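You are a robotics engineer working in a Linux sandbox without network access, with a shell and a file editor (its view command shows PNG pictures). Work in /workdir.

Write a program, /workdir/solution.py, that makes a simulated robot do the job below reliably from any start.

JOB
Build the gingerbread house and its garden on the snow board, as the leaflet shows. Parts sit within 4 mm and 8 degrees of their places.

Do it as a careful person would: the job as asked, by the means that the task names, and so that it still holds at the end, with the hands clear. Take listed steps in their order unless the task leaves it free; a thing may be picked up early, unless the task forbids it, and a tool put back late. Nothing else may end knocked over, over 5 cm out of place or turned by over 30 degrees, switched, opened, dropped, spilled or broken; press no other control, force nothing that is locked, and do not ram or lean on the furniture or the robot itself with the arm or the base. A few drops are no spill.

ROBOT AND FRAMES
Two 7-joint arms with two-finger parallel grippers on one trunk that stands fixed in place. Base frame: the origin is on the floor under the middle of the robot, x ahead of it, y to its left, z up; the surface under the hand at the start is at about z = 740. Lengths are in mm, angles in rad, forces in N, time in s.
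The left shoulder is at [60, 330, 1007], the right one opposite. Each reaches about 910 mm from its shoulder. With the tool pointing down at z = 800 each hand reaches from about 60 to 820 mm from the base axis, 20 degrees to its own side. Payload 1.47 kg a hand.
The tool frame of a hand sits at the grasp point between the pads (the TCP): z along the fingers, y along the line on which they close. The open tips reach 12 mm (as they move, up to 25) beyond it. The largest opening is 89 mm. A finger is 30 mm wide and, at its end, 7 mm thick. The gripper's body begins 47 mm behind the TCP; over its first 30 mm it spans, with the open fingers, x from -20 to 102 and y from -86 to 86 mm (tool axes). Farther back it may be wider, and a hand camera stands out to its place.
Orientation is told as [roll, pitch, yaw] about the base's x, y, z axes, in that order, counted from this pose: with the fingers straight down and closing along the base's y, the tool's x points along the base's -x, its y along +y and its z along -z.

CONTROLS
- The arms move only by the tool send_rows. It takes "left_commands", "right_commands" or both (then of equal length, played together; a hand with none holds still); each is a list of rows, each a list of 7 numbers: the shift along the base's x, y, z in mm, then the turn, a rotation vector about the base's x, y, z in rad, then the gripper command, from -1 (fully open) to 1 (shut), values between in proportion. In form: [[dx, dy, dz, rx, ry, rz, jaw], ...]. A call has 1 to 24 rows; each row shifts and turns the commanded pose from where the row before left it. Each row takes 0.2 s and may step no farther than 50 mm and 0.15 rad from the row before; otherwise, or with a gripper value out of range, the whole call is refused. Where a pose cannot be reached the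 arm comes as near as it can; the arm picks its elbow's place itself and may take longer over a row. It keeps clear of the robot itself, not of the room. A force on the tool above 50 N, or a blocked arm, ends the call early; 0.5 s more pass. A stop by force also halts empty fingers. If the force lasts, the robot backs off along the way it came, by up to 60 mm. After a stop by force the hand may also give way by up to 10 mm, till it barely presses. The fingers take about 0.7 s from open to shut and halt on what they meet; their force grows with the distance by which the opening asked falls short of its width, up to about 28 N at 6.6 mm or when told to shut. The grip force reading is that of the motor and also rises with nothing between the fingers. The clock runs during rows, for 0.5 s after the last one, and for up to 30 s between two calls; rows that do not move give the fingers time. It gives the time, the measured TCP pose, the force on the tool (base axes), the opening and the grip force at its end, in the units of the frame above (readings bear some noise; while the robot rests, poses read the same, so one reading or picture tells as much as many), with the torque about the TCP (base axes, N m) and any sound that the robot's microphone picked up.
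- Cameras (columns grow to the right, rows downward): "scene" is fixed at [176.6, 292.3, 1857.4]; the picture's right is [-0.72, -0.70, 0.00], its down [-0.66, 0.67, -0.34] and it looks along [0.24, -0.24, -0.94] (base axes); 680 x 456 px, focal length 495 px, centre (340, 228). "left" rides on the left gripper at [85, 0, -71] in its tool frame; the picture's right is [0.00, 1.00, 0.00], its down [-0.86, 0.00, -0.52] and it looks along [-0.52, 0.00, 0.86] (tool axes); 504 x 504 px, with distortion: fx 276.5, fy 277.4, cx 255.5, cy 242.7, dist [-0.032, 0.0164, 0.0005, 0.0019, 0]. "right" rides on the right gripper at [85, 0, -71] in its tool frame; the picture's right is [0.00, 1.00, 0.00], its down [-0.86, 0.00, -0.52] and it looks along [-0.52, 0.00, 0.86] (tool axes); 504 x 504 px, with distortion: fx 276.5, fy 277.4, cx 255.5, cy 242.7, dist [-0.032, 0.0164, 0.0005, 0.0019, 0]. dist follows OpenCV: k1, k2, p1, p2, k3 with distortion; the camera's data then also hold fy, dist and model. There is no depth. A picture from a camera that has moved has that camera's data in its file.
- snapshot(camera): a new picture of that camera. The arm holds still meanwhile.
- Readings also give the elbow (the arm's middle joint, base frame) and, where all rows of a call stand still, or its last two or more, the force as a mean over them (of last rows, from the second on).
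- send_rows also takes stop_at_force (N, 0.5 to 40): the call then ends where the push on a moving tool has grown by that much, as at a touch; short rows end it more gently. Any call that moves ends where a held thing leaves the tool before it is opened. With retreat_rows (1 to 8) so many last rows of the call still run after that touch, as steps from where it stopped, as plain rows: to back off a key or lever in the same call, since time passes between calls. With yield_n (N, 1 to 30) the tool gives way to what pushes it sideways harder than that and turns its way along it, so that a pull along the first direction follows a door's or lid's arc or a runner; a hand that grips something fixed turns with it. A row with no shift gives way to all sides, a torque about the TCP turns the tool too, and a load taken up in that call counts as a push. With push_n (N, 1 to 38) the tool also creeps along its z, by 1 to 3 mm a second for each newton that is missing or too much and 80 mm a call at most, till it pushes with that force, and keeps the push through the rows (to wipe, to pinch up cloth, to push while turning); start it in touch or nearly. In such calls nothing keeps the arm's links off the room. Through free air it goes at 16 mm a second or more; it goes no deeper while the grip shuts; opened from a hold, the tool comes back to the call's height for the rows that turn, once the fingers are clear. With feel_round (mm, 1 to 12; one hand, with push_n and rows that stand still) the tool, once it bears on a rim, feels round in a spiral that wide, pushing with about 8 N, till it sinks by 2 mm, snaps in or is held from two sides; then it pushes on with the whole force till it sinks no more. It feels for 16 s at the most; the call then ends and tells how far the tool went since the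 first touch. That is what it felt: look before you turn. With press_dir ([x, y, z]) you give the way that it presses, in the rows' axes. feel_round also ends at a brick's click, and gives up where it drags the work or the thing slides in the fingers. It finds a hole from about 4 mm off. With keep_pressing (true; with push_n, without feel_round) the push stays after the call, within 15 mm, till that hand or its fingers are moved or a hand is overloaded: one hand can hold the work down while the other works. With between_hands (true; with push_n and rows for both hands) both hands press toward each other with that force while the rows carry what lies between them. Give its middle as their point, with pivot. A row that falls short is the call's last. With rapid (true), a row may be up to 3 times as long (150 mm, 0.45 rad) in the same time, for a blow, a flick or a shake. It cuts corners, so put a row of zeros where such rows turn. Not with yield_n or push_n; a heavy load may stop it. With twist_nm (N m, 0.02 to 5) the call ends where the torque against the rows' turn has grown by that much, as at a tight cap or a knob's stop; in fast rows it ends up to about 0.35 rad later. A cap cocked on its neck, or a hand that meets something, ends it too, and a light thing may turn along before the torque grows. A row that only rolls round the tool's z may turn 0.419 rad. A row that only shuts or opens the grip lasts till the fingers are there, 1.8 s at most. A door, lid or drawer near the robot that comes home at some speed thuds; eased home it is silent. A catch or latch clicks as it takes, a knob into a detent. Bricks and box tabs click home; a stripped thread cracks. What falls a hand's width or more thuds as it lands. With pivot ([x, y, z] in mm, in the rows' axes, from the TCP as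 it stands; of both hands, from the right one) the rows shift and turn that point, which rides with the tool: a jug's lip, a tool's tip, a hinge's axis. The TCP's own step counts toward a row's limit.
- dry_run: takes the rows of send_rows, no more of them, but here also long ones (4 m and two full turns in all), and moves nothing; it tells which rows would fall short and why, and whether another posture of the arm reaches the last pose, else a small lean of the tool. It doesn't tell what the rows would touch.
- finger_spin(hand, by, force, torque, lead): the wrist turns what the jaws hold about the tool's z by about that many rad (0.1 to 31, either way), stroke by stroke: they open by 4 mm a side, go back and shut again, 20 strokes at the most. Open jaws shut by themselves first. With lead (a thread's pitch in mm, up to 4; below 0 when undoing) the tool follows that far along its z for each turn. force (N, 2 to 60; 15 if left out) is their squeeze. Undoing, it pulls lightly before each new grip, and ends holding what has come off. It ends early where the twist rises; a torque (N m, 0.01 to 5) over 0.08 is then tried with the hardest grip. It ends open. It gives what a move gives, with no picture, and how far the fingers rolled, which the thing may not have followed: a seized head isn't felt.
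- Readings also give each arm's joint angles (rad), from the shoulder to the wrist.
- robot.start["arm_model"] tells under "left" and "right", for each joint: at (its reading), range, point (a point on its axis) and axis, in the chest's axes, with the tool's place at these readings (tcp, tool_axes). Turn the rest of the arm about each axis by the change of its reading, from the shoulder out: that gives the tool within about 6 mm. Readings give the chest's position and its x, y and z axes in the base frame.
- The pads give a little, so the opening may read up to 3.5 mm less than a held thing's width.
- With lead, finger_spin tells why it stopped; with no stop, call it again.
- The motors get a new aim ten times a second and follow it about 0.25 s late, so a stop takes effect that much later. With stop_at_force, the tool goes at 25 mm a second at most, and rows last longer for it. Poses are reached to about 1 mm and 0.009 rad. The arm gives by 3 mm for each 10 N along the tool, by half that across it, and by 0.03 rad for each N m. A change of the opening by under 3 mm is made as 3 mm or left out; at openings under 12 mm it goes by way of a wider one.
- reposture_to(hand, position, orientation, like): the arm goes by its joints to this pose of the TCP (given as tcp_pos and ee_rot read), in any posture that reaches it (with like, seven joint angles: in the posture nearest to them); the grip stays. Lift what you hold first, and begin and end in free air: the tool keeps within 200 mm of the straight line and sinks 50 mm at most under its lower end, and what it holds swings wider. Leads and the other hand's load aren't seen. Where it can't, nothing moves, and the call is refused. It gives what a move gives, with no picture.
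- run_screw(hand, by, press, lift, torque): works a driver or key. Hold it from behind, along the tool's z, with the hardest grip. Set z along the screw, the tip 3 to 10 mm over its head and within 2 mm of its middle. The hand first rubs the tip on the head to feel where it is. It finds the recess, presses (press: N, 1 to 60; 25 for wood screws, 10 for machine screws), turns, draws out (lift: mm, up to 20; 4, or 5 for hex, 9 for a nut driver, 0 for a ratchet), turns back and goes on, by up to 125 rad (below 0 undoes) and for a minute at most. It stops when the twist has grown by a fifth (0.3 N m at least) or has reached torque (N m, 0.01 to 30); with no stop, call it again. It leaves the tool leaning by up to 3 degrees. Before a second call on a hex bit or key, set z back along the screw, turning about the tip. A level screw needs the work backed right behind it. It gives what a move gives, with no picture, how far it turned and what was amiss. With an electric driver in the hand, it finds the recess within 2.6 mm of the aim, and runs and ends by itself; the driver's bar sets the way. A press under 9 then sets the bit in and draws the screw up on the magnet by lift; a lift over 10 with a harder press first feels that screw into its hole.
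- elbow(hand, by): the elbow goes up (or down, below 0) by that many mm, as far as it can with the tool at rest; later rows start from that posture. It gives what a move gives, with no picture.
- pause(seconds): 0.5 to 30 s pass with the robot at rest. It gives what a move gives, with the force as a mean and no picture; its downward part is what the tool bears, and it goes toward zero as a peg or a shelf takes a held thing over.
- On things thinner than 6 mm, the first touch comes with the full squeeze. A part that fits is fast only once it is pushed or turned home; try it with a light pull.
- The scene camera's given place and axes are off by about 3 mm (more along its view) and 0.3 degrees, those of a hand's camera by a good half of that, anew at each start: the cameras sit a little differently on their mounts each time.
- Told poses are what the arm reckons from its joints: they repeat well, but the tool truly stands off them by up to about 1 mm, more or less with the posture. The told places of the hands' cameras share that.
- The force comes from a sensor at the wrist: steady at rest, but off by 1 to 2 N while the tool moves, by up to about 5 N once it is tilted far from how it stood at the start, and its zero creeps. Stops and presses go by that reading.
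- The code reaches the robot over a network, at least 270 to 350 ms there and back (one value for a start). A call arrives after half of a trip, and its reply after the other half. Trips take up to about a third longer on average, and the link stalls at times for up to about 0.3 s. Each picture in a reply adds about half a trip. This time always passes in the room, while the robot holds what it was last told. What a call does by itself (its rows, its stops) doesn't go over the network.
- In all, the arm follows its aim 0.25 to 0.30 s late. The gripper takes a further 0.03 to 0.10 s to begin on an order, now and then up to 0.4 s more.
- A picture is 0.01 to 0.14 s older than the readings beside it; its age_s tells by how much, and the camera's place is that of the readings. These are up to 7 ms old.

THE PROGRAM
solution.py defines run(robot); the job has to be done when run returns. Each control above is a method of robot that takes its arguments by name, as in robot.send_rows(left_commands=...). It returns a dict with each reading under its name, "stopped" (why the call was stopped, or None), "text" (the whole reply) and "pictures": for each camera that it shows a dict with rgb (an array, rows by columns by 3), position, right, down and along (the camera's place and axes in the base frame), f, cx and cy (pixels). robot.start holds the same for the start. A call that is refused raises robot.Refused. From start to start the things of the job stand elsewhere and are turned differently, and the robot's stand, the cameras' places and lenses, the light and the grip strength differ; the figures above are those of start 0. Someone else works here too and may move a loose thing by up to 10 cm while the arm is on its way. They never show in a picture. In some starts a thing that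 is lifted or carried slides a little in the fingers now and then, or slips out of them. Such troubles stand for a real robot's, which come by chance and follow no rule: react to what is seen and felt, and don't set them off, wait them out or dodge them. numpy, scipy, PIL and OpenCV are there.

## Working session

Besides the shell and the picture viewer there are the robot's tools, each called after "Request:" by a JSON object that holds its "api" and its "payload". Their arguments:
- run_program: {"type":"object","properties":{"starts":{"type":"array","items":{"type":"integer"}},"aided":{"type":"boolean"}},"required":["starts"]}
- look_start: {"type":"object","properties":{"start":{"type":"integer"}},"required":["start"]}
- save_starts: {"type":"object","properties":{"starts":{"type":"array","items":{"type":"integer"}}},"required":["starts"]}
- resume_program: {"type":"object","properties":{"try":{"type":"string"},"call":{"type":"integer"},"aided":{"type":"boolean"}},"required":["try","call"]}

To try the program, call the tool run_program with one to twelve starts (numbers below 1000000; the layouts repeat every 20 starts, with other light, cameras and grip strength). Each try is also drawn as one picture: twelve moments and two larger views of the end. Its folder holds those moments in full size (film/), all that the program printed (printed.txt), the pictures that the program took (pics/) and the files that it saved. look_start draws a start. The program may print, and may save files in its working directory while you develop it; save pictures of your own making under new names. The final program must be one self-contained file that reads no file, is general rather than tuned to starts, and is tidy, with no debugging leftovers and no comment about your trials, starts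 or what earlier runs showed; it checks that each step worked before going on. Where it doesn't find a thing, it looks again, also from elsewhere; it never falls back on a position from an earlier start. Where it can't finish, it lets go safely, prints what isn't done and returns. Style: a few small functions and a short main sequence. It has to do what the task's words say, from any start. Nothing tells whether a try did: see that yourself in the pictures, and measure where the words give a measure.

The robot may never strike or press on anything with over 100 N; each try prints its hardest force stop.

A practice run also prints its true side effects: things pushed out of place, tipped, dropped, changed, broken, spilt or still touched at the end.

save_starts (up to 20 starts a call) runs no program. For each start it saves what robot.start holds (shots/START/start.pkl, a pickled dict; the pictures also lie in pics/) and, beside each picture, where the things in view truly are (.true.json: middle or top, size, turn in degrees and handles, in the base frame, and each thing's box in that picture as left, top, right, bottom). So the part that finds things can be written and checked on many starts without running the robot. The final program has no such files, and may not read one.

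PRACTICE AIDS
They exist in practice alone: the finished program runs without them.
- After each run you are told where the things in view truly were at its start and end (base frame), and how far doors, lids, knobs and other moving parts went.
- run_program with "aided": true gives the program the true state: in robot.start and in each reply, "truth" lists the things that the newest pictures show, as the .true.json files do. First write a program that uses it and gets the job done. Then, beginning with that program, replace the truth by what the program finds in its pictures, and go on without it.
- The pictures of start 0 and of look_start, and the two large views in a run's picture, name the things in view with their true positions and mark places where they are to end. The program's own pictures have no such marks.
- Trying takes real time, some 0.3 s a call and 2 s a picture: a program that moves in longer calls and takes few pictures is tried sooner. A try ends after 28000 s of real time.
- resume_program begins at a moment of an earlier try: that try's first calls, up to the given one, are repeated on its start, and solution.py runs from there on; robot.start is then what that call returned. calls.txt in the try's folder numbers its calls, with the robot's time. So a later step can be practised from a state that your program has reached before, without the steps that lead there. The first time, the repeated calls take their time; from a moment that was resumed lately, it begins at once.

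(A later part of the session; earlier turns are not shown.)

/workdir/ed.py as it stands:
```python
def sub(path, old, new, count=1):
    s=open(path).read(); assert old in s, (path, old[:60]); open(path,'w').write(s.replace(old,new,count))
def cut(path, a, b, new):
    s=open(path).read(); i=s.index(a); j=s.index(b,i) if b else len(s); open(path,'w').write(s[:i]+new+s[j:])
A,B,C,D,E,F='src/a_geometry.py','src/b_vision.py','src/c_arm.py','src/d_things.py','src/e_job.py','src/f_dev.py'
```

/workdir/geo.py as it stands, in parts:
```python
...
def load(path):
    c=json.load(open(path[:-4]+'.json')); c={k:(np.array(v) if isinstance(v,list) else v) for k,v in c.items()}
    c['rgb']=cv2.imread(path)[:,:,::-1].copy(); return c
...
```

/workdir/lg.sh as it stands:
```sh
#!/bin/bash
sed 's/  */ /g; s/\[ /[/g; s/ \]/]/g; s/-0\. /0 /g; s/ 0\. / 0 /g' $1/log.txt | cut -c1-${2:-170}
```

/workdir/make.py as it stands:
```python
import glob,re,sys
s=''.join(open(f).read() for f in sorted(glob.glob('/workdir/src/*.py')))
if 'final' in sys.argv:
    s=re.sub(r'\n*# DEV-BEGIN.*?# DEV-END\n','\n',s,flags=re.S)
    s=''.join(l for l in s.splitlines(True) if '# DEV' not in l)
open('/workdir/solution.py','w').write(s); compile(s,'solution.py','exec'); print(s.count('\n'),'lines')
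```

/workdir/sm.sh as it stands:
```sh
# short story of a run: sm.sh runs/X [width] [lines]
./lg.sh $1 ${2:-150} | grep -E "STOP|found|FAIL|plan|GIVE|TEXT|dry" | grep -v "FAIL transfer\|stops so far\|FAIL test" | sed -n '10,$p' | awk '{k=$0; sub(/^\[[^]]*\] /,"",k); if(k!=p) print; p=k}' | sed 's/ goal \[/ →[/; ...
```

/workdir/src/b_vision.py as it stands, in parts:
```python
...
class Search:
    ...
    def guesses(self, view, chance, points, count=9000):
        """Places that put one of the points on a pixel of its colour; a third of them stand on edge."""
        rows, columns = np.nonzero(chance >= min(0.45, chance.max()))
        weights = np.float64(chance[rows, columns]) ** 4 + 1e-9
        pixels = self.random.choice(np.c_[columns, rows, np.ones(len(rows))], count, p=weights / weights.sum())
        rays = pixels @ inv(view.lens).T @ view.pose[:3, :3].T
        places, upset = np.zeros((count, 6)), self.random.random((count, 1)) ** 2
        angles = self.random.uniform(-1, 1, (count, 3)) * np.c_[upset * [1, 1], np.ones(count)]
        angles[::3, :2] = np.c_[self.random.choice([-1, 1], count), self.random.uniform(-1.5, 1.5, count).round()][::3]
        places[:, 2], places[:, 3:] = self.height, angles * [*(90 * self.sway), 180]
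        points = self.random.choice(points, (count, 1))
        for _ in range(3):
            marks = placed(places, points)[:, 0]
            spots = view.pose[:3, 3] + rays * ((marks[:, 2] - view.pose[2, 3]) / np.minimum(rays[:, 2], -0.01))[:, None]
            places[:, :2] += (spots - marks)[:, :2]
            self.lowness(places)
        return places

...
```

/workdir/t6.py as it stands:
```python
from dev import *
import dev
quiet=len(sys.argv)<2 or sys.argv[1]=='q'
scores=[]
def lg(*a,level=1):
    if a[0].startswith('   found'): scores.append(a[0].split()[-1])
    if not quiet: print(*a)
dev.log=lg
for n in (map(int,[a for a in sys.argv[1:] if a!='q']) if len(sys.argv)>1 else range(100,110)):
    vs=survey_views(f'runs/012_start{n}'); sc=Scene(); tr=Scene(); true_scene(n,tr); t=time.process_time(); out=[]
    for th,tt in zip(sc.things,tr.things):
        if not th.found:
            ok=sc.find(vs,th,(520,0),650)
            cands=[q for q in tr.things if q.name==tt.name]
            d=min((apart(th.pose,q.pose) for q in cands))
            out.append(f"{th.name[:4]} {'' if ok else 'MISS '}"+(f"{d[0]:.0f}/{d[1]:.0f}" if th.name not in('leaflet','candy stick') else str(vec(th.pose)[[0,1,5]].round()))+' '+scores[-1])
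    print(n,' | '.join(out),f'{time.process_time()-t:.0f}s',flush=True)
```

```bash
cd /workdir; export OMP_NUM_THREADS=1; (NOLOG=0 python3 t6.py q 100 101 102 103 104 > tmp/o1.txt 2>&1 &  NOLOG=0 python3 t6.py q 105 106 107 108 109 > tmp/o2.txt 2>&1; wait); cut -c1-230 tmp/o1.txt tmp/o2.txt; cp -r src old/src_025
```

```text
100 snow 1/0 0.77 | wall 3/1 0.31 | gard 1/0 0.46 | leaf [ 703. -106.  -92.] 0.42 | roof 1/0 0.58 | roof 2/1 0.41 | cand [591. 169.  71.] 0.49 | red  1/2 0.55 | yell 2/3 0.73 35s
101 snow 2/0 0.83 | wall 2/0 0.49 | gard 2/0 0.45 | leaf [ 750. -184.  -85.] 0.48 | roof 1/0 0.62 | roof 2/1 0.57 | cand [610. -91. 112.] 0.39 | red  2/5 0.53 | yell 2/3 0.39 33s
102 snow 1/0 0.84 | wall 2/0 0.41 | gard 2/1 0.47 | leaf [ 694. -155. -101.] 0.44 | roof 1/0 0.64 | roof 2/0 0.38 | cand [585.  78.  96.] 0.42 | red  1/3 0.55 | yell 3/6 0.51 34s
103 snow 1/1 0.81 | wall 1/0 0.41 | gard 0/0 0.41 | leaf [ 807. -173.  -79.] 0.44 | roof 1/0 0.55 | roof 1/0 0.54 | cand [704.  75. 119.] 0.41 | red  2/4 0.75 | yell 1/5 0.63 35s
104 snow 2/0 0.75 | wall 1/1 0.37 | gard 1/1 0.43 | leaf [753. -80. -98.] 0.38 | roof 1/0 0.56 | roof 2/0 0.49 | cand [650.  81. 106.] 0.45 | red  1/3 0.84 | yell 2/3 0.83 32s
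105 snow 2/0 0.80 | wall 3/0 0.48 | gard 1/0 0.42 | leaf [ 731. -139.  -97.] 0.38 | roof 1/0 0.56 | roof 1/0 0.47 | cand [640. 136. 107.] 0.45 | red  1/3 0.84 | yell 1/2 0.59 35s
Traceback (most recent call last):
  File "/workdir/t6.py", line 13, in <module>
    ok=sc.find(vs,th,(520,0),650)
  File "/workdir/solution.py", line 1066, in find
    places = search.run(near, radius, hints)
  File "/workdir/solution.py", line 510, in run
    places = [self.guesses(view, maps[colour], points) for view, maps in zip(self.views, self.maps)
              ~~~~~~~~~~~~^^^^^^^^^^^^^^^^^^^^^^^^^^^^
  File "/workdir/solution.py", line 477, in guesses
    pixels = self.random.choice(np.c_[columns, rows, np.ones(len(rows))], count, p=weights / weights.sum())
  File "numpy/random/_generator.pyx", line 873, in numpy.random._generator.Generator.choice
TypeError: object of type 'numpy.float64' has no len()
```

```bash
cd /workdir; export OMP_NUM_THREADS=1; python3 - <<'EOF'
from ed import *
sub(B,'weights = np.float64(chance[rows, columns]) ** 4 + 1e-9','weights = chance[rows, columns].astype(float) ** 4 + 1e-9')
EOF
python3 make.py; (NOLOG=0 python3 t6.py q 106 107 > tmp/o1.txt 2>&1 &  NOLOG=0 python3 t6.py q 108 109 > tmp/o2.txt 2>&1; wait); cut -c1-230 tmp/o1.txt tmp/o2.txt; cp src/* old/src_025/; grep -n "np.float64\|np.float32(\|np.int32(\|np.uint8(" src/[a-e]*.py | cut -c1-170
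```

```text
1585 lines
106 snow 4/0 0.79 | wall 2/0 0.48 | gard 2/0 0.36 | leaf [ 726. -207.  -90.] 0.56 | roof 2/0 0.59 | roof 2/0 0.54 | cand [673. -60. 100.] 0.44 | red  2/3 0.67 | yell MISS 820/95 0.12 32s
107 snow 4/0 0.84 | wall 2/0 0.47 | gard 2/0 0.57 | leaf [ 648. -130.  -91.] 0.40 | roof 2/0 0.61 | roof 2/0 0.56 | cand [606.   7.  89.] 0.47 | red  2/4 0.77 | yell 3/2 0.58 31s
108 snow 2/0 0.73 | wall 1/1 0.34 | gard 3/0 0.39 | leaf [ 766.  -38. -101.] 0.35 | roof 2/1 0.59 | roof 1/0 0.36 | cand [624. 219. 103.] 0.42 | red  2/3 0.73 | yell 2/3 0.65 32s
109 snow 1/0 0.80 | wall 4/0 0.51 | gard 2/0 0.38 | leaf [ 847. -120.  -85.] 0.34 | roof 3/0 0.56 | roof 2/1 0.54 | cand [725.  43. -58.] 0.36 | red  1/3 0.63 | yell 3/3 0.48 31s
src/b_vision.py:50:    return cv2.dilate(np.float32(mask), np.ones((7, 7)))
src/b_vision.py:173:    light = np.log(cv2.GaussianBlur(view.rgb, (0, 0), 0.6) + 8) @ np.float32(channels)
src/b_vision.py:218:    return np.where(binary_fill_holes(heights > 60) & (heights < 60), np.float32(70), heights)
src/b_vision.py:232:    return cv2.fillConvexPoly(np.zeros(x.shape, np.uint8), cv2.convexHull(np.int32(seen)), 1) > 0 if len(seen) else False
src/e_job.py:97:        ring = cv2.convexHull(np.float32(margin.reshape(-1, 2)))[:, 0]
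src/e_job.py:115:        maps = {colour: np.where(hand > 0, np.float32(0.1), m) for colour, m in maps.items()}
src/e_job.py:167:        return np.where(self.table, relief(self.known(but=part)), np.float32(100))
src/e_job.py:177:        room = 2 * cv2.distanceTransform(np.uint8(self.obstacles(part) < 1), cv2.DIST_L2, 5)
```

Request:
{"api": "run_program", "payload": {"starts": [172,173,174,175,176,177,178,179,180,181,182,183], "aided": true}}

```text
start 172: the program ran to its end; ended at 1229 s after 573 calls; force stops 0; side effects: none; picture: runs/025_start172/film.png
truly, at the start (base frame, mm): snow board middle [424.0, 61.0, 750.0], turned -93.0 degrees; gable wall middle [532.0, 317.0, 814.0], turned -96.0 degrees; gable wall middle [570.0, 313.0, 814.0], turned -96.0 degrees; chocolate door panel middle [472.0, -179.0, 777.0], turned -84.0 degrees; lower tree piece middle [444.0, -288.0, 774.0], turned -84.0 degrees; lower tree piece middle [483.0, -283.0, 774.0], turned -84.0 degrees; biscuit fence middle [512.0, -175.0, 769.0], turned -84.0 degrees; biscuit fence middle [552.0, -170.0, 769.0], turned -84.0 degrees; side wall middle [456.0, 324.0, 777.0], turned -96.0 degrees; roof panel middle [324.0, 414.0, 751.0], turned 151.0 degrees; upper tree piece middle [523.0, -279.0, 781.0], turned -84.0 degrees; side wall middle [494.0, 321.0, 777.0], turned -96.0 degrees; roof panel middle [321.0, -304.0, 751.0], turned 92.0 degrees; upper tree piece middle [563.0, -275.0, 781.0], turned -84.0 degrees; red lollipop middle [403.0, -413.0, 748.0], turned -68.0 degrees; yellow lollipop middle [344.0, -127.0, 748.0], turned -92.0 degrees
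truly, at the end (base frame, mm): snow board middle [424.0, 60.0, 750.0], turned -93.0 degrees; gable wall middle [404.0, 61.0, 815.0], turned 87.0 degrees; gable wall middle [494.0, 57.0, 815.0], turned 87.0 degrees; chocolate door panel middle [391.0, 61.0, 778.0], turned 88.0 degrees; lower tree piece middle [409.0, 175.0, 775.0], turned -93.0 degrees; lower tree piece middle [399.0, -52.0, 775.0], turned 87.0 degrees; biscuit fence middle [347.0, 149.0, 770.0], turned 87.0 degrees; biscuit fence middle [340.0, -22.0, 770.0], turned 87.0 degrees; side wall middle [451.0, 103.0, 790.0], turned 177.0 degrees; roof panel middle [451.0, 103.0, 856.0], turned 177.0 degrees; upper tree piece middle [410.0, 176.0, 795.0], turned 177.0 degrees; side wall middle [447.0, 17.0, 790.0], turned 178.0 degrees; roof panel middle [446.0, 16.0, 856.0], turned -3.0 degrees; upper tree piece middle [400.0, -51.0, 795.0], turned 178.0 degrees; red lollipop middle [345.0, 91.0, 776.0], turned 91.0 degrees; yellow lollipop middle [344.0, 37.0, 775.0], turned 75.0 degrees
Trouble with the roof panel: the fingers missed it

start 173: the program ran to its end; ended at 1383 s after 635 calls; force stops 0; side effects: none; picture: runs/025_start173/film.png
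truly, at the start (base frame, mm): snow board middle [471.0, 8.0, 750.0], turned -88.0 degrees; gable wall middle [555.0, 284.0, 814.0], turned -75.0 degrees; gable wall middle [592.0, 294.0, 814.0], turned -75.0 degrees; chocolate door panel middle [512.0, -250.0, 777.0], turned -89.0 degrees; lower tree piece middle [475.0, -356.0, 774.0], turned -89.0 degrees; lower tree piece middle [515.0, -355.0, 774.0], turned -89.0 degrees; biscuit fence middle [552.0, -249.0, 769.0], turned -89.0 degrees; biscuit fence middle [592.0, -248.0, 769.0], turned -89.0 degrees; side wall middle [482.0, 264.0, 777.0], turned -75.0 degrees; roof panel middle [353.0, 300.0, 751.0], turned -91.0 degrees; upper tree piece middle [555.0, -354.0, 781.0], turned -89.0 degrees; side wall middle [519.0, 274.0, 777.0], turned -75.0 degrees; roof panel middle [351.0, -330.0, 751.0], turned -112.0 degrees; upper tree piece middle [595.0, -353.0, 781.0], turned -89.0 degrees; red lollipop middle [299.0, -158.0, 748.0], turned -179.0 degrees; yellow lollipop middle [325.0, -14.0, 748.0], turned 17.0 degrees
truly, at the end (base frame, mm): snow board middle [471.0, 8.0, 750.0], turned -88.0 degrees; gable wall middle [453.0, 7.0, 815.0], turned -88.0 degrees; gable wall middle [542.0, 10.0, 815.0], turned -88.0 degrees; chocolate door panel middle [439.0, 6.0, 778.0], turned 92.0 degrees; lower tree piece middle [447.0, 121.0, 775.0], turned 92.0 degrees; lower tree piece middle [455.0, -106.0, 775.0], turned -88.0 degrees; biscuit fence middle [388.0, 91.0, 770.0], turned 92.0 degrees; biscuit fence middle [394.0, -80.0, 770.0], turned 92.0 degrees; side wall middle [496.0, 52.0, 790.0], turned 2.0 degrees; roof panel middle [495.0, 52.0, 856.0], turned -178.0 degrees; upper tree piece middle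 [447.0, 122.0, 795.0], turned 2.0 degrees; side wall middle [499.0, -34.0, 790.0], turned 2.0 degrees; roof panel middle [500.0, -35.0, 856.0], turned 2.0 degrees; upper tree piece middle [454.0, -106.0, 795.0], turned 2.0 degrees; red lollipop middle [392.0, 33.0, 775.0], turned 111.0 degrees; yellow lollipop middle [396.0, -23.0, 776.0], turned 155.0 degrees

start 174: the program ran to its end; ended at 1345 s after 594 calls; force stops 0; side effects: none; picture: runs/025_start174/film.png
truly, at the start (base frame, mm): snow board middle [516.0, 88.0, 750.0], turned -87.0 degrees; gable wall middle [648.0, 376.0, 814.0], turned -104.0 degrees; gable wall middle [685.0, 367.0, 814.0], turned -104.0 degrees; chocolate door panel middle [519.0, -156.0, 777.0], turned -85.0 degrees; lower tree piece middle [488.0, -264.0, 774.0], turned -85.0 degrees; lower tree piece middle [528.0, -261.0, 774.0], turned -85.0 degrees; biscuit fence middle [559.0, -153.0, 769.0], turned -85.0 degrees; biscuit fence middle [599.0, -150.0, 769.0], turned -85.0 degrees; side wall middle [574.0, 394.0, 777.0], turned -104.0 degrees; roof panel middle [432.0, 348.0, 751.0], turned -163.0 degrees; upper tree piece middle [567.0, -258.0, 781.0], turned -85.0 degrees; side wall middle [611.0, 385.0, 777.0], turned -104.0 degrees; roof panel middle [371.0, -215.0, 751.0], turned -104.0 degrees; upper tree piece middle [607.0, -254.0, 781.0], turned -85.0 degrees; red lollipop middle [695.0, -185.0, 748.0], turned 85.0 degrees; yellow lollipop middle [670.0, -57.0, 748.0], turned 153.0 degrees
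truly, at the end (base frame, mm): snow board middle [516.0, 88.0, 750.0], turned -87.0 degrees; gable wall middle [496.0, 86.0, 815.0], turned 93.0 degrees; gable wall middle [586.0, 91.0, 815.0], turned 93.0 degrees; chocolate door panel middle [483.0, 86.0, 778.0], turned -87.0 degrees; lower tree piece middle [491.0, 200.0, 775.0], turned -87.0 degrees; lower tree piece middle [502.0, -26.0, 775.0], turned 93.0 degrees; biscuit fence middle [432.0, 170.0, 770.0], turned 93.0 degrees; biscuit fence middle [440.0, -1.0, 770.0], turned 93.0 degrees; side wall middle [539.0, 132.0, 790.0], turned -177.0 degrees; roof panel middle [539.0, 132.0, 856.0], turned -177.0 degrees; upper tree piece middle [491.0, 200.0, 795.0], turned -177.0 degrees; side wall middle [544.0, 45.0, 790.0], turned -177.0 degrees; roof panel middle [545.0, 45.0, 856.0], turned 3.0 degrees; upper tree piece middle [502.0, -26.0, 795.0], turned -177.0 degrees; red lollipop middle [436.0, 111.0, 775.0], turned 96.0 degrees; yellow lollipop middle [438.0, 59.0, 776.0], turned 8.0 degrees

start 175: the program ran to its end; ended at 1409 s after 643 calls; force stops 0; side effects: none; picture: runs/025_start175/film.png
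truly, at the start (base frame, mm): snow board middle [479.0, 57.0, 750.0], turned -93.0 degrees; gable wall middle [582.0, 363.0, 814.0], turned -73.0 degrees; gable wall middle [619.0, 374.0, 814.0], turned -73.0 degrees; chocolate door panel middle [571.0, -212.0, 777.0], turned -92.0 degrees; lower tree piece middle [528.0, -315.0, 774.0], turned -92.0 degrees; lower tree piece middle [568.0, -317.0, 774.0], turned -92.0 degrees; biscuit fence middle [611.0, -213.0, 769.0], turned -92.0 degrees; biscuit fence middle [651.0, -214.0, 769.0], turned -92.0 degrees; side wall middle [509.0, 341.0, 777.0], turned -73.0 degrees; roof panel middle [367.0, 419.0, 751.0], turned 23.0 degrees; upper tree piece middle [608.0, -318.0, 781.0], turned -92.0 degrees; side wall middle [546.0, 352.0, 777.0], turned -73.0 degrees; roof panel middle [370.0, -276.0, 751.0], turned -17.0 degrees; upper tree piece middle [648.0, -319.0, 781.0], turned -92.0 degrees; red lollipop middle [309.0, 3.0, 748.0], turned 83.0 degrees; yellow lollipop middle [311.0, -72.0, 748.0], turned -106.0 degrees
truly, at the end (base frame, mm): snow board middle [479.0, 57.0, 750.0], turned -93.0 degrees; gable wall middle [460.0, 59.0, 815.0], turned -93.0 degrees; gable wall middle [550.0, 55.0, 815.0], turned -93.0 degrees; chocolate door panel middle [446.0, 58.0, 778.0], turned 87.0 degrees; lower tree piece middle [464.0, 172.0, 775.0], turned 87.0 degrees; lower tree piece middle [454.0, -55.0, 775.0], turned 87.0 degrees; biscuit fence middle [403.0, 146.0, 770.0], turned 87.0 degrees; biscuit fence middle [395.0, -24.0, 770.0], turned 87.0 degrees; side wall middle [507.0, 100.0, 790.0], turned -2.0 degrees; roof panel middle [507.0, 100.0, 856.0], turned 177.0 degrees; upper tree piece middle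 [464.0, 172.0, 795.0], turned 176.0 degrees; side wall middle [503.0, 14.0, 790.0], turned -3.0 degrees; roof panel middle [502.0, 13.0, 856.0], turned -3.0 degrees; upper tree piece middle [454.0, -56.0, 795.0], turned 178.0 degrees; red lollipop middle [402.0, 88.0, 775.0], turned 106.0 degrees; yellow lollipop middle [398.0, 36.0, 776.0], turned 46.0 degrees
d in row 11 (right hand): the held thing left the tool; the commanded pose is now the measured one

start 176: the program ran to its end; ended at 2051 s after 961 calls; force stops 0; side effects: none; picture: runs/025_start176/film.png
truly, at the start (base frame, mm): snow board middle [385.0, 15.0, 750.0], turned -94.0 degrees; gable wall middle [572.0, 296.0, 814.0], turned -78.0 degrees; gable wall middle [609.0, 304.0, 814.0], turned -78.0 degrees; chocolate door panel middle [494.0, -228.0, 777.0], turned -81.0 degrees; lower tree piece middle [471.0, -338.0, 774.0], turned -81.0 degrees; lower tree piece middle [510.0, -332.0, 774.0], turned -81.0 degrees; biscuit fence middle [534.0, -222.0, 769.0], turned -81.0 degrees; biscuit fence middle [573.0, -216.0, 769.0], turned -81.0 degrees; side wall middle [498.0, 280.0, 777.0], turned -78.0 degrees; roof panel middle [347.0, 357.0, 751.0], turned -142.0 degrees; upper tree piece middle [550.0, -326.0, 781.0], turned -81.0 degrees; side wall middle [535.0, 288.0, 777.0], turned -78.0 degrees; roof panel middle [357.0, -244.0, 751.0], turned 91.0 degrees; upper tree piece middle [589.0, -320.0, 781.0], turned -81.0 degrees; red lollipop middle [399.0, -443.0, 748.0], turned 104.0 degrees; yellow lollipop middle [256.0, -308.0, 748.0], turned -109.0 degrees
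truly, at the end (base frame, mm): snow board middle [385.0, 15.0, 750.0], turned -94.0 degrees; gable wall middle [366.0, 16.0, 815.0], turned -94.0 degrees; gable wall middle [455.0, 10.0, 815.0], turned -94.0 degrees; lower tree piece middle [373.0, 129.0, 775.0], turned 86.0 degrees; lower tree piece middle [357.0, -97.0, 775.0], turned -94.0 degrees; biscuit fence middle [311.0, 106.0, 770.0], turned 86.0 degrees; biscuit fence middle [299.0, -65.0, 770.0], turned 86.0 degrees; roof panel middle [415.0, 56.0, 856.0], turned 176.0 degrees; upper tree piece middle [372.0, 129.0, 795.0], turned -5.0 degrees; side wall middle [407.0, -30.0, 790.0], turned -4.0 degrees; roof panel middle [406.0, -31.0, 856.0], turned -4.0 degrees; upper tree piece middle [356.0, -97.0, 795.0], turned -4.0 degrees; red lollipop middle [309.0, 47.0, 776.0], turned 89.0 degrees; yellow lollipop middle [256.0, -308.0, 748.0], turned -109.0 degrees; candy stick middle [412.0, 13.0, 891.0], turned -94.0 degrees
re
Trouble with the yellow lollipop: the left arm finds no way there
Not built in: yellow lollipop

start 177: the program ran to its end; ended at 1336 s after 584 calls; force stops 0; side effects: none; picture: runs/025_start177/film.png
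truly, at the start (base frame, mm): snow board middle [464.0, 63.0, 750.0], turned 95.0 degrees; gable wall middle [708.0, 307.0, 814.0], turned -98.0 degrees; gable wall middle [746.0, 302.0, 814.0], turned -98.0 degrees; chocolate door panel middle [585.0, -181.0, 777.0], turned -80.0 degrees; lower tree piece middle [564.0, -291.0, 774.0], turned -80.0 degrees; lower tree piece middle [603.0, -284.0, 774.0], turned -80.0 degrees; biscuit fence middle [624.0, -174.0, 769.0], turned -80.0 degrees; biscuit fence middle [664.0, -167.0, 769.0], turned -80.0 degrees; side wall middle [633.0, 317.0, 777.0], turned -98.0 degrees; roof panel middle [496.0, 419.0, 751.0], turned 58.0 degrees; upper tree piece middle [643.0, -277.0, 781.0], turned -80.0 degrees; side wall middle [671.0, 312.0, 777.0], turned -98.0 degrees; roof panel middle [418.0, -262.0, 751.0], turned -179.0 degrees; upper tree piece middle [682.0, -270.0, 781.0], turned -80.0 degrees; red lollipop middle [748.0, -271.0, 748.0], turned 173.0 degrees; yellow lollipop middle [346.0, -160.0, 748.0], turned 144.0 degrees
truly, at the end (base frame, mm): snow board middle [464.0, 64.0, 750.0], turned 95.0 degrees; gable wall middle [485.0, 65.0, 815.0], turned -85.0 degrees; gable wall middle [395.0, 58.0, 815.0], turned -85.0 degrees; chocolate door panel middle [497.0, 67.0, 778.0], turned 95.0 degrees; lower tree piece middle [494.0, -48.0, 775.0], turned -85.0 degrees; lower tree piece middle [475.0, 179.0, 775.0], turned 95.0 degrees; biscuit fence middle [551.0, -15.0, 770.0], turned -85.0 degrees; biscuit fence middle [537.0, 156.0, 770.0], turned 95.0 degrees; side wall middle [444.0, 19.0, 790.0], turned -176.0 degrees; roof panel middle [435.0, 105.0, 856.0], turned -175.0 degrees; upper tree piece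 middle [493.0, -47.0, 795.0], turned 5.0 degrees; side wall middle [437.0, 104.0, 790.0], turned -175.0 degrees; roof panel middle [445.0, 18.0, 856.0], turned 5.0 degrees; upper tree piece middle [475.0, 180.0, 795.0], turned 5.0 degrees; red lollipop middle [545.0, 43.0, 775.0], turned -52.0 degrees; yellow lollipop middle [538.0, 97.0, 776.0], turned -141.0 degrees

start 178: the program ran to its end; ended at 1356 s after 604 calls; force stops 0; side effects: none; picture: runs/025_start178/film.png
truly, at the start (base frame, mm): snow board middle [555.0, 96.0, 750.0], turned -99.0 degrees; gable wall middle [688.0, 363.0, 814.0], turned -92.0 degrees; gable wall middle [726.0, 362.0, 814.0], turned -92.0 degrees; chocolate door panel middle [620.0, -140.0, 777.0], turned -90.0 degrees; lower tree piece middle [580.0, -245.0, 774.0], turned -90.0 degrees; lower tree piece middle [620.0, -245.0, 774.0], turned -90.0 degrees; biscuit fence middle [660.0, -140.0, 769.0], turned -90.0 degrees; biscuit fence middle [700.0, -140.0, 769.0], turned -90.0 degrees; side wall middle [612.0, 365.0, 777.0], turned -92.0 degrees; roof panel middle [475.0, 407.0, 751.0], turned -75.0 degrees; upper tree piece middle [660.0, -245.0, 781.0], turned -90.0 degrees; side wall middle [650.0, 364.0, 777.0], turned -92.0 degrees; roof panel middle [469.0, -189.0, 751.0], turned 96.0 degrees; upper tree piece middle [700.0, -245.0, 781.0], turned -90.0 degrees; red lollipop middle [749.0, -54.0, 748.0], turned 108.0 degrees; yellow lollipop middle [769.0, -150.0, 748.0], turned -162.0 degrees
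truly, at the end (base frame, mm): snow board middle [555.0, 96.0, 750.0], turned -99.0 degrees; gable wall middle [536.0, 99.0, 815.0], turned 81.0 degrees; gable wall middle [625.0, 85.0, 815.0], turned 81.0 degrees; chocolate door panel middle [523.0, 100.0, 778.0], turned -99.0 degrees; lower tree piece middle [554.0, 211.0, 775.0], turned -99.0 degrees; lower tree piece middle [518.0, -13.0, 775.0], turned 81.0 degrees; biscuit fence middle [489.0, 193.0, 770.0], turned 81.0 degrees; biscuit fence middle [463.0, 24.0, 770.0], turned -99.0 degrees; side wall middle [588.0, 134.0, 790.0], turned 171.0 degrees; roof panel middle [588.0, 135.0, 856.0], turned 171.0 degrees; upper tree piece middle [554.0, 211.0, 795.0], turned 171.0 degrees; side wall middle [574.0, 49.0, 790.0], turned 171.0 degrees; roof panel middle [573.0, 49.0, 856.0], turned -9.0 degrees; upper tree piece middle [519.0, -12.0, 795.0], turned 171.0 degrees; red lollipop middle [482.0, 135.0, 775.0], turned 86.0 degrees; yellow lollipop middle [475.0, 81.0, 776.0], turned 40.0 degrees
Trouble with the yellow lollipop: the fingers missed it

start 179: the program ran to its end; ended at 1306 s after 603 calls; force stops 0; side effects: none; picture: runs/025_start179/film.png
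truly, at the start (base frame, mm): snow board middle [396.0, 40.0, 750.0], turned -80.0 degrees; gable wall middle [535.0, 359.0, 814.0], turned -105.0 degrees; gable wall middle [572.0, 350.0, 814.0], turned -105.0 degrees; chocolate door panel middle [470.0, -190.0, 777.0], turned -90.0 degrees; lower tree piece middle [430.0, -295.0, 774.0], turned -90.0 degrees; lower tree piece middle [470.0, -295.0, 774.0], turned -90.0 degrees; biscuit fence middle [510.0, -190.0, 769.0], turned -90.0 degrees; biscuit fence middle [550.0, -190.0, 769.0], turned -90.0 degrees; side wall middle [462.0, 379.0, 777.0], turned -105.0 degrees; roof panel middle [305.0, 309.0, 751.0], turned -100.0 degrees; upper tree piece middle [510.0, -295.0, 781.0], turned -90.0 degrees; side wall middle [498.0, 369.0, 777.0], turned -105.0 degrees; roof panel middle [322.0, -316.0, 751.0], turned -3.0 degrees; upper tree piece middle [550.0, -295.0, 781.0], turned -90.0 degrees; red lollipop middle [522.0, -414.0, 748.0], turned -122.0 degrees; yellow lollipop middle [610.0, -180.0, 748.0], turned -84.0 degrees
truly, at the end (base frame, mm): snow board middle [396.0, 40.0, 750.0], turned -80.0 degrees; gable wall middle [377.0, 36.0, 815.0], turned 100.0 degrees; gable wall middle [465.0, 52.0, 815.0], turned 100.0 degrees; chocolate door panel middle [363.0, 33.0, 778.0], turned -80.0 degrees; lower tree piece middle [356.0, 147.0, 775.0], turned -80.0 degrees; lower tree piece middle [396.0, -75.0, 775.0], turned 100.0 degrees; biscuit fence middle [302.0, 109.0, 770.0], turned 100.0 degrees; biscuit fence middle [332.0, -59.0, 770.0], turned 100.0 degrees; side wall middle [414.0, 86.0, 790.0], turned -170.0 degrees; roof panel middle [415.0, 87.0, 856.0], turned -170.0 degrees; upper tree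 piece middle [356.0, 148.0, 795.0], turned -171.0 degrees; side wall middle [429.0, 1.0, 790.0], turned -170.0 degrees; roof panel middle [431.0, 1.0, 856.0], turned 10.0 degrees; upper tree piece middle [396.0, -75.0, 795.0], turned -170.0 degrees; red lollipop middle [314.0, 52.0, 775.0], turned 13.0 degrees; yellow lollipop middle [322.0, 0.0, 776.0], turned 58.0 degrees
Trouble with the roof panel: the fingers missed it

start 180: the program ran to its end; ended at 1262 s after 564 calls; force stops 0; side effects: none; picture: runs/025_start180/film.png
truly, at the start (base frame, mm): snow board middle [415.0, 99.0, 750.0], turned -92.0 degrees; gable wall middle [566.0, 405.0, 814.0], turned -92.0 degrees; gable wall middle [604.0, 404.0, 814.0], turned -92.0 degrees; chocolate door panel middle [465.0, -135.0, 777.0], turned -90.0 degrees; lower tree piece middle [424.0, -240.0, 774.0], turned -90.0 degrees; lower tree piece middle [464.0, -240.0, 774.0], turned -90.0 degrees; biscuit fence middle [505.0, -135.0, 769.0], turned -90.0 degrees; biscuit fence middle [545.0, -135.0, 769.0], turned -90.0 degrees; side wall middle [490.0, 407.0, 777.0], turned -92.0 degrees; roof panel middle [347.0, 465.0, 751.0], turned -115.0 degrees; upper tree piece middle [504.0, -240.0, 781.0], turned -90.0 degrees; side wall middle [528.0, 406.0, 777.0], turned -92.0 degrees; roof panel middle [317.0, -147.0, 751.0], turned -86.0 degrees; upper tree piece middle [544.0, -240.0, 781.0], turned -90.0 degrees; red lollipop middle [578.0, -43.0, 748.0], turned -138.0 degrees; yellow lollipop middle [260.0, 78.0, 748.0], turned -23.0 degrees
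truly, at the end (base frame, mm): snow board middle [415.0, 99.0, 750.0], turned -92.0 degrees; gable wall middle [395.0, 99.0, 815.0], turned 88.0 degrees; gable wall middle [485.0, 97.0, 815.0], turned 88.0 degrees; chocolate door panel middle [382.0, 100.0, 778.0], turned -92.0 degrees; lower tree piece middle [399.0, 214.0, 775.0], turned -92.0 degrees; lower tree piece middle [392.0, -13.0, 775.0], turned 88.0 degrees; biscuit fence middle [337.0, 187.0, 770.0], turned 88.0 degrees; biscuit fence middle [333.0, 16.0, 770.0], turned 88.0 degrees; roof panel middle [442.0, 141.0, 856.0], turned 178.0 degrees; upper tree piece middle [398.0, 215.0, 795.0], turned 178.0 degrees; roof panel middle [439.0, 54.0, 856.0], turned -2.0 degrees; upper tree piece middle [392.0, -13.0, 795.0], turned 179.0 degrees; red lollipop middle [338.0, 129.0, 775.0], turned 91.0 degrees; yellow lollipop middle [334.0, 76.0, 776.0], turned 46.0 degrees; candy stick middle [440.0, 98.0, 891.0], turned 88.0 degrees; wall rack middle [547.0, 405.0, 750.0], turned -92.0 degrees

start 181: the program ran to its end; ended at 1277 s after 598 calls; force stops 0; side effects: none; picture: runs/025_start181/film.png
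truly, at the start (base frame, mm): snow board middle [426.0, -67.0, 750.0], turned -84.0 degrees; gable wall middle [579.0, 217.0, 814.0], turned -82.0 degrees; gable wall middle [617.0, 223.0, 814.0], turned -82.0 degrees; chocolate door panel middle [520.0, -290.0, 777.0], turned -90.0 degrees; lower tree piece middle [480.0, -395.0, 774.0], turned -90.0 degrees; lower tree piece middle [520.0, -395.0, 774.0], turned -90.0 degrees; biscuit fence middle [560.0, -290.0, 769.0], turned -90.0 degrees; biscuit fence middle [600.0, -290.0, 769.0], turned -90.0 degrees; side wall middle [504.0, 207.0, 777.0], turned -82.0 degrees; roof panel middle [371.0, 254.0, 751.0], turned 174.0 degrees; upper tree piece middle [560.0, -395.0, 781.0], turned -90.0 degrees; side wall middle [541.0, 212.0, 777.0], turned -82.0 degrees; roof panel middle [374.0, -452.0, 751.0], turned 106.0 degrees; upper tree piece middle [600.0, -395.0, 781.0], turned -90.0 degrees; red lollipop middle [694.0, -195.0, 748.0], turned -12.0 degrees; yellow lollipop middle [691.0, -374.0, 748.0], turned 13.0 degrees
truly, at the end (base frame, mm): snow board middle [426.0, -67.0, 750.0], turned -84.0 degrees; gable wall middle [407.0, -69.0, 815.0], turned -84.0 degrees; gable wall middle [496.0, -60.0, 815.0], turned -84.0 degrees; chocolate door panel middle [394.0, -71.0, 778.0], turned 96.0 degrees; lower tree piece middle [394.0, 44.0, 775.0], turned 96.0 degrees; lower tree piece middle [419.0, -182.0, 775.0], turned -84.0 degrees; biscuit fence middle [337.0, 10.0, 770.0], turned 96.0 degrees; biscuit fence middle [356.0, -160.0, 770.0], turned 96.0 degrees; roof panel middle [447.0, -21.0, 856.0], turned -174.0 degrees; upper tree piece middle [393.0, 45.0, 795.0], turned 6.0 degrees; side wall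 middle [456.0, -107.0, 790.0], turned 6.0 degrees; roof panel middle [457.0, -108.0, 856.0], turned 6.0 degrees; upper tree piece middle [419.0, -181.0, 795.0], turned 6.0 degrees; red lollipop middle [346.0, -48.0, 775.0], turned 84.0 degrees; yellow lollipop middle [353.0, -103.0, 776.0], turned 55.0 degrees; candy stick middle [453.0, -64.0, 891.0], turned 96.0 degrees
ith the roof panel: the fingers missed it
Trouble with the yellow lollipop: it is not in its place

start 182: the program ran to its end; ended at 1429 s after 640 calls; force stops 0; side effects: none; picture: runs/025_start182/film.png
truly, at the start (base frame, mm): snow board middle [407.0, 52.0, 750.0], turned -92.0 degrees; gable wall middle [503.0, 313.0, 814.0], turned -105.0 degrees; gable wall middle [540.0, 302.0, 814.0], turned -105.0 degrees; chocolate door panel middle [511.0, -200.0, 777.0], turned -99.0 degrees; lower tree piece middle [456.0, -298.0, 774.0], turned -99.0 degrees; lower tree piece middle [496.0, -304.0, 774.0], turned -99.0 degrees; biscuit fence middle [551.0, -206.0, 769.0], turned -99.0 degrees; biscuit fence middle [591.0, -212.0, 769.0], turned -99.0 degrees; side wall middle [430.0, 333.0, 777.0], turned -105.0 degrees; roof panel middle [284.0, 317.0, 751.0], turned -83.0 degrees; upper tree piece middle [535.0, -310.0, 781.0], turned -99.0 degrees; side wall middle [467.0, 323.0, 777.0], turned -105.0 degrees; roof panel middle [331.0, -214.0, 751.0], turned -101.0 degrees; upper tree piece middle [575.0, -316.0, 781.0], turned -99.0 degrees; red lollipop middle [249.0, 37.0, 748.0], turned -88.0 degrees; yellow lollipop middle [595.0, -28.0, 748.0], turned -70.0 degrees
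truly, at the end (base frame, mm): snow board middle [407.0, 52.0, 750.0], turned -92.0 degrees; gable wall middle [387.0, 52.0, 815.0], turned 88.0 degrees; gable wall middle [477.0, 49.0, 815.0], turned 88.0 degrees; chocolate door panel middle [374.0, 52.0, 778.0], turned -92.0 degrees; lower tree piece middle [391.0, 165.0, 775.0], turned -92.0 degrees; lower tree piece middle [383.0, -61.0, 775.0], turned 88.0 degrees; biscuit fence middle [329.0, 139.0, 770.0], turned 88.0 degrees; biscuit fence middle [324.0, -31.0, 770.0], turned 88.0 degrees; side wall middle [434.0, 93.0, 790.0], turned 178.0 degrees; roof panel middle [434.0, 94.0, 856.0], turned 178.0 degrees; upper tree piece middle [391.0, 166.0, 795.0], turned 178.0 degrees; side wall middle [432.0, 8.0, 790.0], turned 178.0 degrees; roof panel middle [429.0, 7.0, 856.0], turned -2.0 degrees; upper tree piece middle [383.0, -61.0, 795.0], turned 179.0 degrees; red lollipop middle [328.0, 80.0, 776.0], turned 122.0 degrees; yellow lollipop middle [326.0, 28.0, 776.0], turned 77.0 degrees
Trouble with the roof panel: the fingers missed it

start 183: the program ran to its end; ended at 1225 s after 554 calls; force stops 0; side effects: none; picture: runs/025_start183/film.png
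truly, at the start (base frame, mm): snow board middle [506.0, -10.0, 750.0], turned -83.0 degrees; gable wall middle [659.0, 292.0, 814.0], turned -127.0 degrees; gable wall middle [690.0, 269.0, 814.0], turned -127.0 degrees; chocolate door panel middle [570.0, -240.0, 777.0], turned -90.0 degrees; lower tree piece middle [530.0, -345.0, 774.0], turned -90.0 degrees; lower tree piece middle [570.0, -345.0, 774.0], turned -90.0 degrees; biscuit fence middle [610.0, -240.0, 769.0], turned -90.0 degrees; biscuit fence middle [650.0, -240.0, 769.0], turned -90.0 degrees; side wall middle [599.0, 338.0, 777.0], turned -127.0 degrees; roof panel middle [434.0, 263.0, 751.0], turned -85.0 degrees; upper tree piece middle [610.0, -345.0, 781.0], turned -90.0 degrees; side wall middle [629.0, 315.0, 777.0], turned -127.0 degrees; roof panel middle [437.0, -293.0, 751.0], turned 83.0 degrees; upper tree piece middle [650.0, -345.0, 781.0], turned -90.0 degrees; red lollipop middle [334.0, -165.0, 748.0], turned -97.0 degrees; yellow lollipop middle [728.0, -259.0, 748.0], turned -22.0 degrees
truly, at the end (base frame, mm): snow board middle [506.0, -10.0, 750.0], turned -83.0 degrees; gable wall middle [487.0, -13.0, 815.0], turned 97.0 degrees; gable wall middle [576.0, -1.0, 815.0], turned 97.0 degrees; chocolate door panel middle [473.0, -15.0, 778.0], turned 97.0 degrees; lower tree piece middle [471.0, 100.0, 775.0], turned 97.0 degrees; lower tree piece middle [501.0, -125.0, 775.0], turned -83.0 degrees; biscuit fence middle [415.0, 65.0, 770.0], turned 97.0 degrees; biscuit fence middle [438.0, -105.0, 770.0], turned 97.0 degrees; side wall middle [526.0, 36.0, 790.0], turned -172.0 degrees; roof panel middle [528.0, 36.0, 856.0], turned -173.0 degrees; upper tree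 piece middle [471.0, 99.0, 795.0], turned 7.0 degrees; side wall middle [537.0, -50.0, 790.0], turned -173.0 degrees; roof panel middle [538.0, -50.0, 856.0], turned 7.0 degrees; upper tree piece middle [501.0, -125.0, 795.0], turned 8.0 degrees; red lollipop middle [425.0, 7.0, 775.0], turned 131.0 degrees; yellow lollipop middle [432.0, -46.0, 775.0], turned 55.0 degrees
```

```bash
cd /workdir; python3 ev.py 025 | cut -c1-200; ./sm.sh runs/025_start176 170 200 | tail -50 | head -40
```

```text
025_start172 OK  1228.8 s fails 2 thuds 0 | 
025_start173 OK  1381.9 s fails 0 thuds 0 | 
025_start174 OK  1344.8 s fails 0 thuds 0 | yellow +27 [-2, -1, 0] tilt 6
025_start175 OK  1408.6 s fails 2 thuds 1 | 
025_start176 BAD 2049.7 s fails 20 thuds 0 | side wa-43 [86, 0, 0] tilt 0; choco ?; yellow +27 [304, -28, -28] tilt 78
025_start177 OK  1335.0 s fails 0 thuds 0 | 
025_start178 OK  1354.9 s fails 2 thuds 0 | 
025_start179 OK  1305.0 s fails 2 thuds 0 | yellow +27 [0, -2, 0] tilt 6
025_start180 OK  1261.0 s fails 0 thuds 0 | 
025_start181 OK  1276.8 s fails 3 thuds 0 | yellow +27 [1, 2, 0] tilt 6
025_start182 OK  1428.5 s fails 2 thuds 0 | red lol-27 [2, -2, 0] tilt 7
025_start183 OK  1224.3 s fails 0 thuds 0 | 
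[1322.1 c622 p77] FAIL the left arm finds no way there true: [0.7 1. -1.] yaw 87 tilt 78/80
[1353.5 c639 p80] found yellow lollipop None [240.1 -302.4 751.8 0 79.7 162.8] 0.53 true: [0.7 0.6 -0.7] yaw 88 tilt 78/80
[1353.5 c639 p80] plan yellow lollipop: left cost 4.32 grip 0 →[27. -80. 32. 0 0. 75.]
[1371.4 c645 p80] FAIL the left arm finds no way there true: [0.7 0.6 -0.7] yaw 88 tilt 78/80
[1397.5 c661 p83] found yellow lollipop None [239.8 -302.4 751.7 0 79.7 163.5] 0.70 true: [0.6 0.8 -1.] yaw 87 tilt 78/80
[1397.5 c661 p83] plan yellow lollipop: left cost 4.40 grip 0 →[27. -80. 32. 0 0. 75.]
[1413.4 c667 p83] FAIL the left arm finds no way there true: [0.6 0.8 -1.] yaw 87 tilt 78/80
[1446.6 c685 p86] found yellow lollipop None [239.9 -302.6 752.9 0 76.9 162.8] 0.68 true: [0.9 0.5 -1.1] yaw 88 tilt 78/77
[1446.6 c685 p86] plan yellow lollipop: left cost 4.37 grip 0 →[27. -80. 32. 0 0. 75.]
[1468.8 c692 p86] TEXT ['left hand out of reach, approached as far as the arm can: row 1 (row 1: the arm would meet the other arm; short by 16.0 mm and 0.0 rad)']
[1468.8 c692 p86] FAIL the left arm does not get there true: [0.9 0.5 -1.1] yaw 88 tilt 78/77
[1503.4 c711 p89] found yellow lollipop None [239.5 -302. 751.5 0 79.7 163.2] 0.69 true: [0.3 0.9 -1.3] yaw 88 tilt 78/80
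[1503.4 c711 p89] plan yellow lollipop: left cost 4.34 grip 0 →[27. -80. 32. 0 0. 75.]
[1521.7 c717 p89] FAIL the left arm finds no way there true: [0.3 0.9 -1.3] yaw 88 tilt 78/80
[1551.2 c734 p92] found yellow lollipop None [239.8 -302.9 751.5 0 79.7 163.6] 0.62 true: [0.4 0.3 -0.8] yaw 87 tilt 78/80
[1551.2 c734 p92] plan yellow lollipop: left cost 4.42 grip 0 →[27. -80. 32. 0 0. 75.]
[1568.1 c740 p92] FAIL the left arm finds no way there true: [0.4 0.3 -0.8] yaw 87 tilt 78/80
[1593.9 c756 p95] found yellow lollipop None [239.8 -302. 751. 0 79.7 163.1] 0.49 true: [-0.1 1. -1.] yaw 88 tilt 78/80
[1593.9 c756 p95] plan yellow lollipop: left cost 4.33 grip 0 →[27. -80. 32. 0 0. 75.]
[1610.8 c762 p95] FAIL the left arm finds no way there true: [-0.1 1. -1.] yaw 88 tilt 78/80
[1638.7 c778 p98] found yellow lollipop None [239. -302.5 751.5 0 79.8 164.2] 0.58 true: [0.3 0.7 -1.7] yaw 87 tilt 78/80
[1638.7 c778 p98] plan yellow lollipop: left cost 4.48 grip 0 →[27. -80. 32. 0 0. 75.]
[1664.3 c785 p98] TEXT ['left hand out of reach, approached as far as the arm can: row 2 (row 2: the arm would meet the other arm; short by 3.0 mm and 0.0 rad)']
[1664.3 c785 p98] FAIL the left arm does not get there true: [0.3 0.7 -1.7] yaw 87 tilt 78/80
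[1695.7 c803 p101] found yellow lollipop None [239.8 -302. 750.9 0 79.7 162.3] 0.51 true: [-0.2 0.8 -1.] yaw 89 tilt 78/80
[1695.7 c803 p101] plan yellow lollipop: left cost 4.24 grip 0 →[27. -80. 32. 0 0. 75.]
[1713.5 c809 p101] FAIL the left arm finds no way there true: [-0.2 0.8 -1.] yaw 89 tilt 78/80
[1740.5 c825 p104] found yellow lollipop None [239.8 -302.2 752.1 0 79.8 164.3] 0.64 true: [1. 1.2 -1.1] yaw 87 tilt 78/80
[1740.5 c825 p104] plan yellow lollipop: left cost 4.48 grip 0 →[27. -80. 32. 0 0. 75.]
[1762.4 c832 p104] TEXT ['left hand out of reach, approached as far as the arm can: row 1 (row 1: the arm would meet the other arm; short by 17.0 mm and 0.0 rad)']
[1762.4 c832 p104] FAIL the left arm does not get there true: [1. 1.2 -1.1] yaw 87 tilt 78/80
[1802.5 c852 p107] found yellow lollipop None [240.2 -302.8 752. 0 79.7 163.1] 0.53 true: [0.9 0.4 -0.5] yaw 88 tilt 78/80
[1802.5 c852 p107] plan yellow lollipop: left cost 4.36 grip 0 →[27. -80. 32. 0 0. 75.]
[1828.1 c859 p107] TEXT ['left hand out of reach, approached as far as the arm can: row 4 (row 4: the arm would meet the other arm; short by 18.0 mm and 0.0 rad)']
[1828.1 c859 p107] FAIL the left arm does not get there true: [0.9 0.4 -0.5] yaw 88 tilt 78/80
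[1865.3 c879 p110] found yellow lollipop None [239.9 -302.4 751.8 0 79.7 163.4] 0.68 true: [0.7 0.8 -0.9] yaw 88 tilt 78/80
[1865.3 c879 p110] plan yellow lollipop: left cost 4.37 grip 0 →[27. -80. 32. 0 0. 75.]
[1881.3 c885 p110] FAIL the left arm finds no way there true: [0.7 0.8 -0.9] yaw 88 tilt 78/80
[1913.5 c902 p113] found yellow lollipop None [239.7 -303.1 751.3 0 79.7 163.4] 0.69 true: [0.2 0.1 -0.8] yaw 88 tilt 78/80
[1913.5 c902 p113] plan yellow lollipop: left cost 4.40 grip 0 →[27. -80. 32. 0 0. 75.]
```

```bash
cd /workdir; cat > t40.py <<'EOF'
import pickle,sys,glob,numpy as np,os
for run in sys.argv[1:]:
  out=[]
  for d in sorted(glob.glob(f'runs/{run}*')):
    if not os.path.exists(d+'/end.pkl'): continue
    T=pickle.load(open(d+'/end.pkl','rb')); b=[t for t in T if t['name']=='snow board'][0]; a=np.radians(b['yaw']); R=np.array([[np.cos(a),np.sin(a)],[-np.sin(a),np.cos(a)]])
    s=d[-3:]
    for n,x in (('red lollipop',-27),('yellow lollipop',27)):
        for t in T:
            if t['name']==n:
                e=R@(np.array(t['centre'][:2])-b['centre'][:2])+[0,-2]-[x,-80]
                if np.linalg.norm(e)<10: s+=f" {t['tilt']}°{e.round().astype(int).tolist()}"
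    out.append(s)
  print(run,' | '.join(out))
print([t for t in T if 'lolli' in t['name']][0])
EOF
python3 t40.py 021 022 023 025; ./lg.sh runs/025_start182 170 | awk '/== red/,/== yellow/' | tail -22
```

```text
021 102 | 103 | 107 | 109 0°[-1, 0] 6°[2, 0] | 110 6°[2, -2] 0°[0, 0] | 112 4°[2, -1] 0°[1, -1] | 113 | 114 | 115 0°[0, -1] 0°[0, 0] | 116 | 118 0°[0, 0] 0°[-1, 0] | 119 0°[-1, 0] 0°[0, 0]
022 120 0°[0, -1] 0°[0, -1] | 121 0°[1, 0] 0°[1, 0] | 122 | 123 0°[1, 0] | 124 | 125 | 126 0°[0, -1] | 127 | 128 | 129 | 130 | 131
023 140 | 141 5°[-1, 0] 0°[0, 0] | 142 | 143 0°[0, 0] 5°[-1, -2] | 144 | 145 0°[0, 0] 3°[0, -1] | 146 5°[2, -1] 0°[1, 0] | 147 3°[1, 1] 4°[1, -1] | 148 4°[-2, -1] 6°[-2, -2] | 151 6°[-2, 2] 0°[0, -1] | 154 5°[1, -2] 0°[0, -1] | 157 0°[0, 0] 6°[0, 1]
025 172 5°[0, -3] 0°[0, -1] | 173 0°[-1, 0] 5°[1, 2] | 174 0°[0, -1] 6°[-2, -1] | 175 0°[0, -1] 5°[-2, -2] | 176 1°[0, 0] | 177 0°[-1, -1] 5°[-1, 1] | 178 0°[0, 0] 3°[0, 1] | 179 0°[1, -1] 6°[0, -2] | 180 0°[0, 0] 5°[-1, -2] | 181 0°[0, 0] 6°[1, 2] | 182 7°[2, -2] 5°[0, -2] | 183 0°[0, 0] 0°[0, 0]
{'name': 'red lollipop', 'centre': [425.0, 7.0, 775.0], 'size': [23.0, 23.0, 55.0], 'yaw': 131.0, 'tilt': 0, 'foot_top_z': [748.0, 803.0]}
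[1193.4 c539 p64] == red lollipop
[1193.4 c539 p64] plan red lollipop: left cost 3.08 grip 1 goal [-27. -80. 32. 0 0. 135.]
[1218.9 c548 p65] fit red lollipop d [-0.2 -0.8 -0.7 -0.7 0 0.1] share 0.74 n 192 true: [-1. 1.2 0.6] yaw 88 tilt 78/80
[1228.2 c553 p65] grip 0.8 width 21.2 force 9.2
[1230.7 c555 p65] grip 1.5 width 21.2 force 11.2
[1233.7 c557 p65] grip 2.2 width 21.2 force 13.3
[1246.8 c563 p66] fit snow board d [-0.1 -0.6 -0.2 0 -0.1 0.] share 0.98 n 258 
[1246.8 c563 p66] hand red lollipop pinch 13.1 width 21.2 true: [-0.8 -1. 0.5] yaw 79 tilt 2/0
[1261.3 c567 p66] touch (0, np.float64(11.0)) at [0.2 10.8 0.] F [0.9 -0.2 0.1]
[1262.6 c569 p67] fit snow board d [0. -0.8 0.1 0 0.1 -0.3] share 0.95 n 234 
[1262.6 c569 p67] gauge [0.5 10. -0.1] true: [-0.9 0 0.1] yaw 79 tilt 2/0
[1262.6 c569 p67] foot [-0.4 0 0.] 0.66
[1262.6 c569 p67] less hole [-0.2 0.6 0.]
[1269.7 c571 p67] touch [0. 0.] at [0 0.2 -4.2] F [0.6 -0.2 -0.4]
[1271.9 c572 p67] push [-0.1 -0.3 0 -0.1 -0.1 -0.2] F [0.9 -0.1 -0.6]
[1277.9 c577 p68] fit snow board d [-0.2 0.9 0 0 0 0.2] share 0.98 n 273 
[1277.9 c577 p68] fit red lollipop d [-0.8 -0.7 -1.4 -0.3 0 -0.] share 0.56 n 109 true: [-1.8 -0.5 2.4] yaw 79 tilt 5/1
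[1277.9 c577 p68] == yellow lollipop
```

```bash
cd /workdir; ls shots/0 shots/0/pics start0/pics; python3 -c "
import json,glob
f=glob.glob('shots/0/pics/*scene*.true.json')[0]
d=json.load(open(f)); print(type(d), d.keys() if isinstance(d,dict) else '')
L=d if isinstance(d,list) else d[list(d)[0]]
for t in L: print(str(t)[:230])
" | head -30
```

```text
shots/0:
pics
start.pkl

shots/0/pics:
000_left.json
000_left.png
000_left.true.json
000_right.json
000_right.png
000_right.true.json
000_scene.json
000_scene.png
000_scene.true.json

start0/pics:
000_left.json
000_left.png
000_right.json
000_right.png
000_scene.json
000_scene.png
<class 'dict'> dict_keys(['time_s', 'things'])Traceback (most recent call last):
  File "<string>", line 6, in <module>
    for t in L: print(str(t)[:230])
             ^
TypeError: 'float' object is not iterable
```

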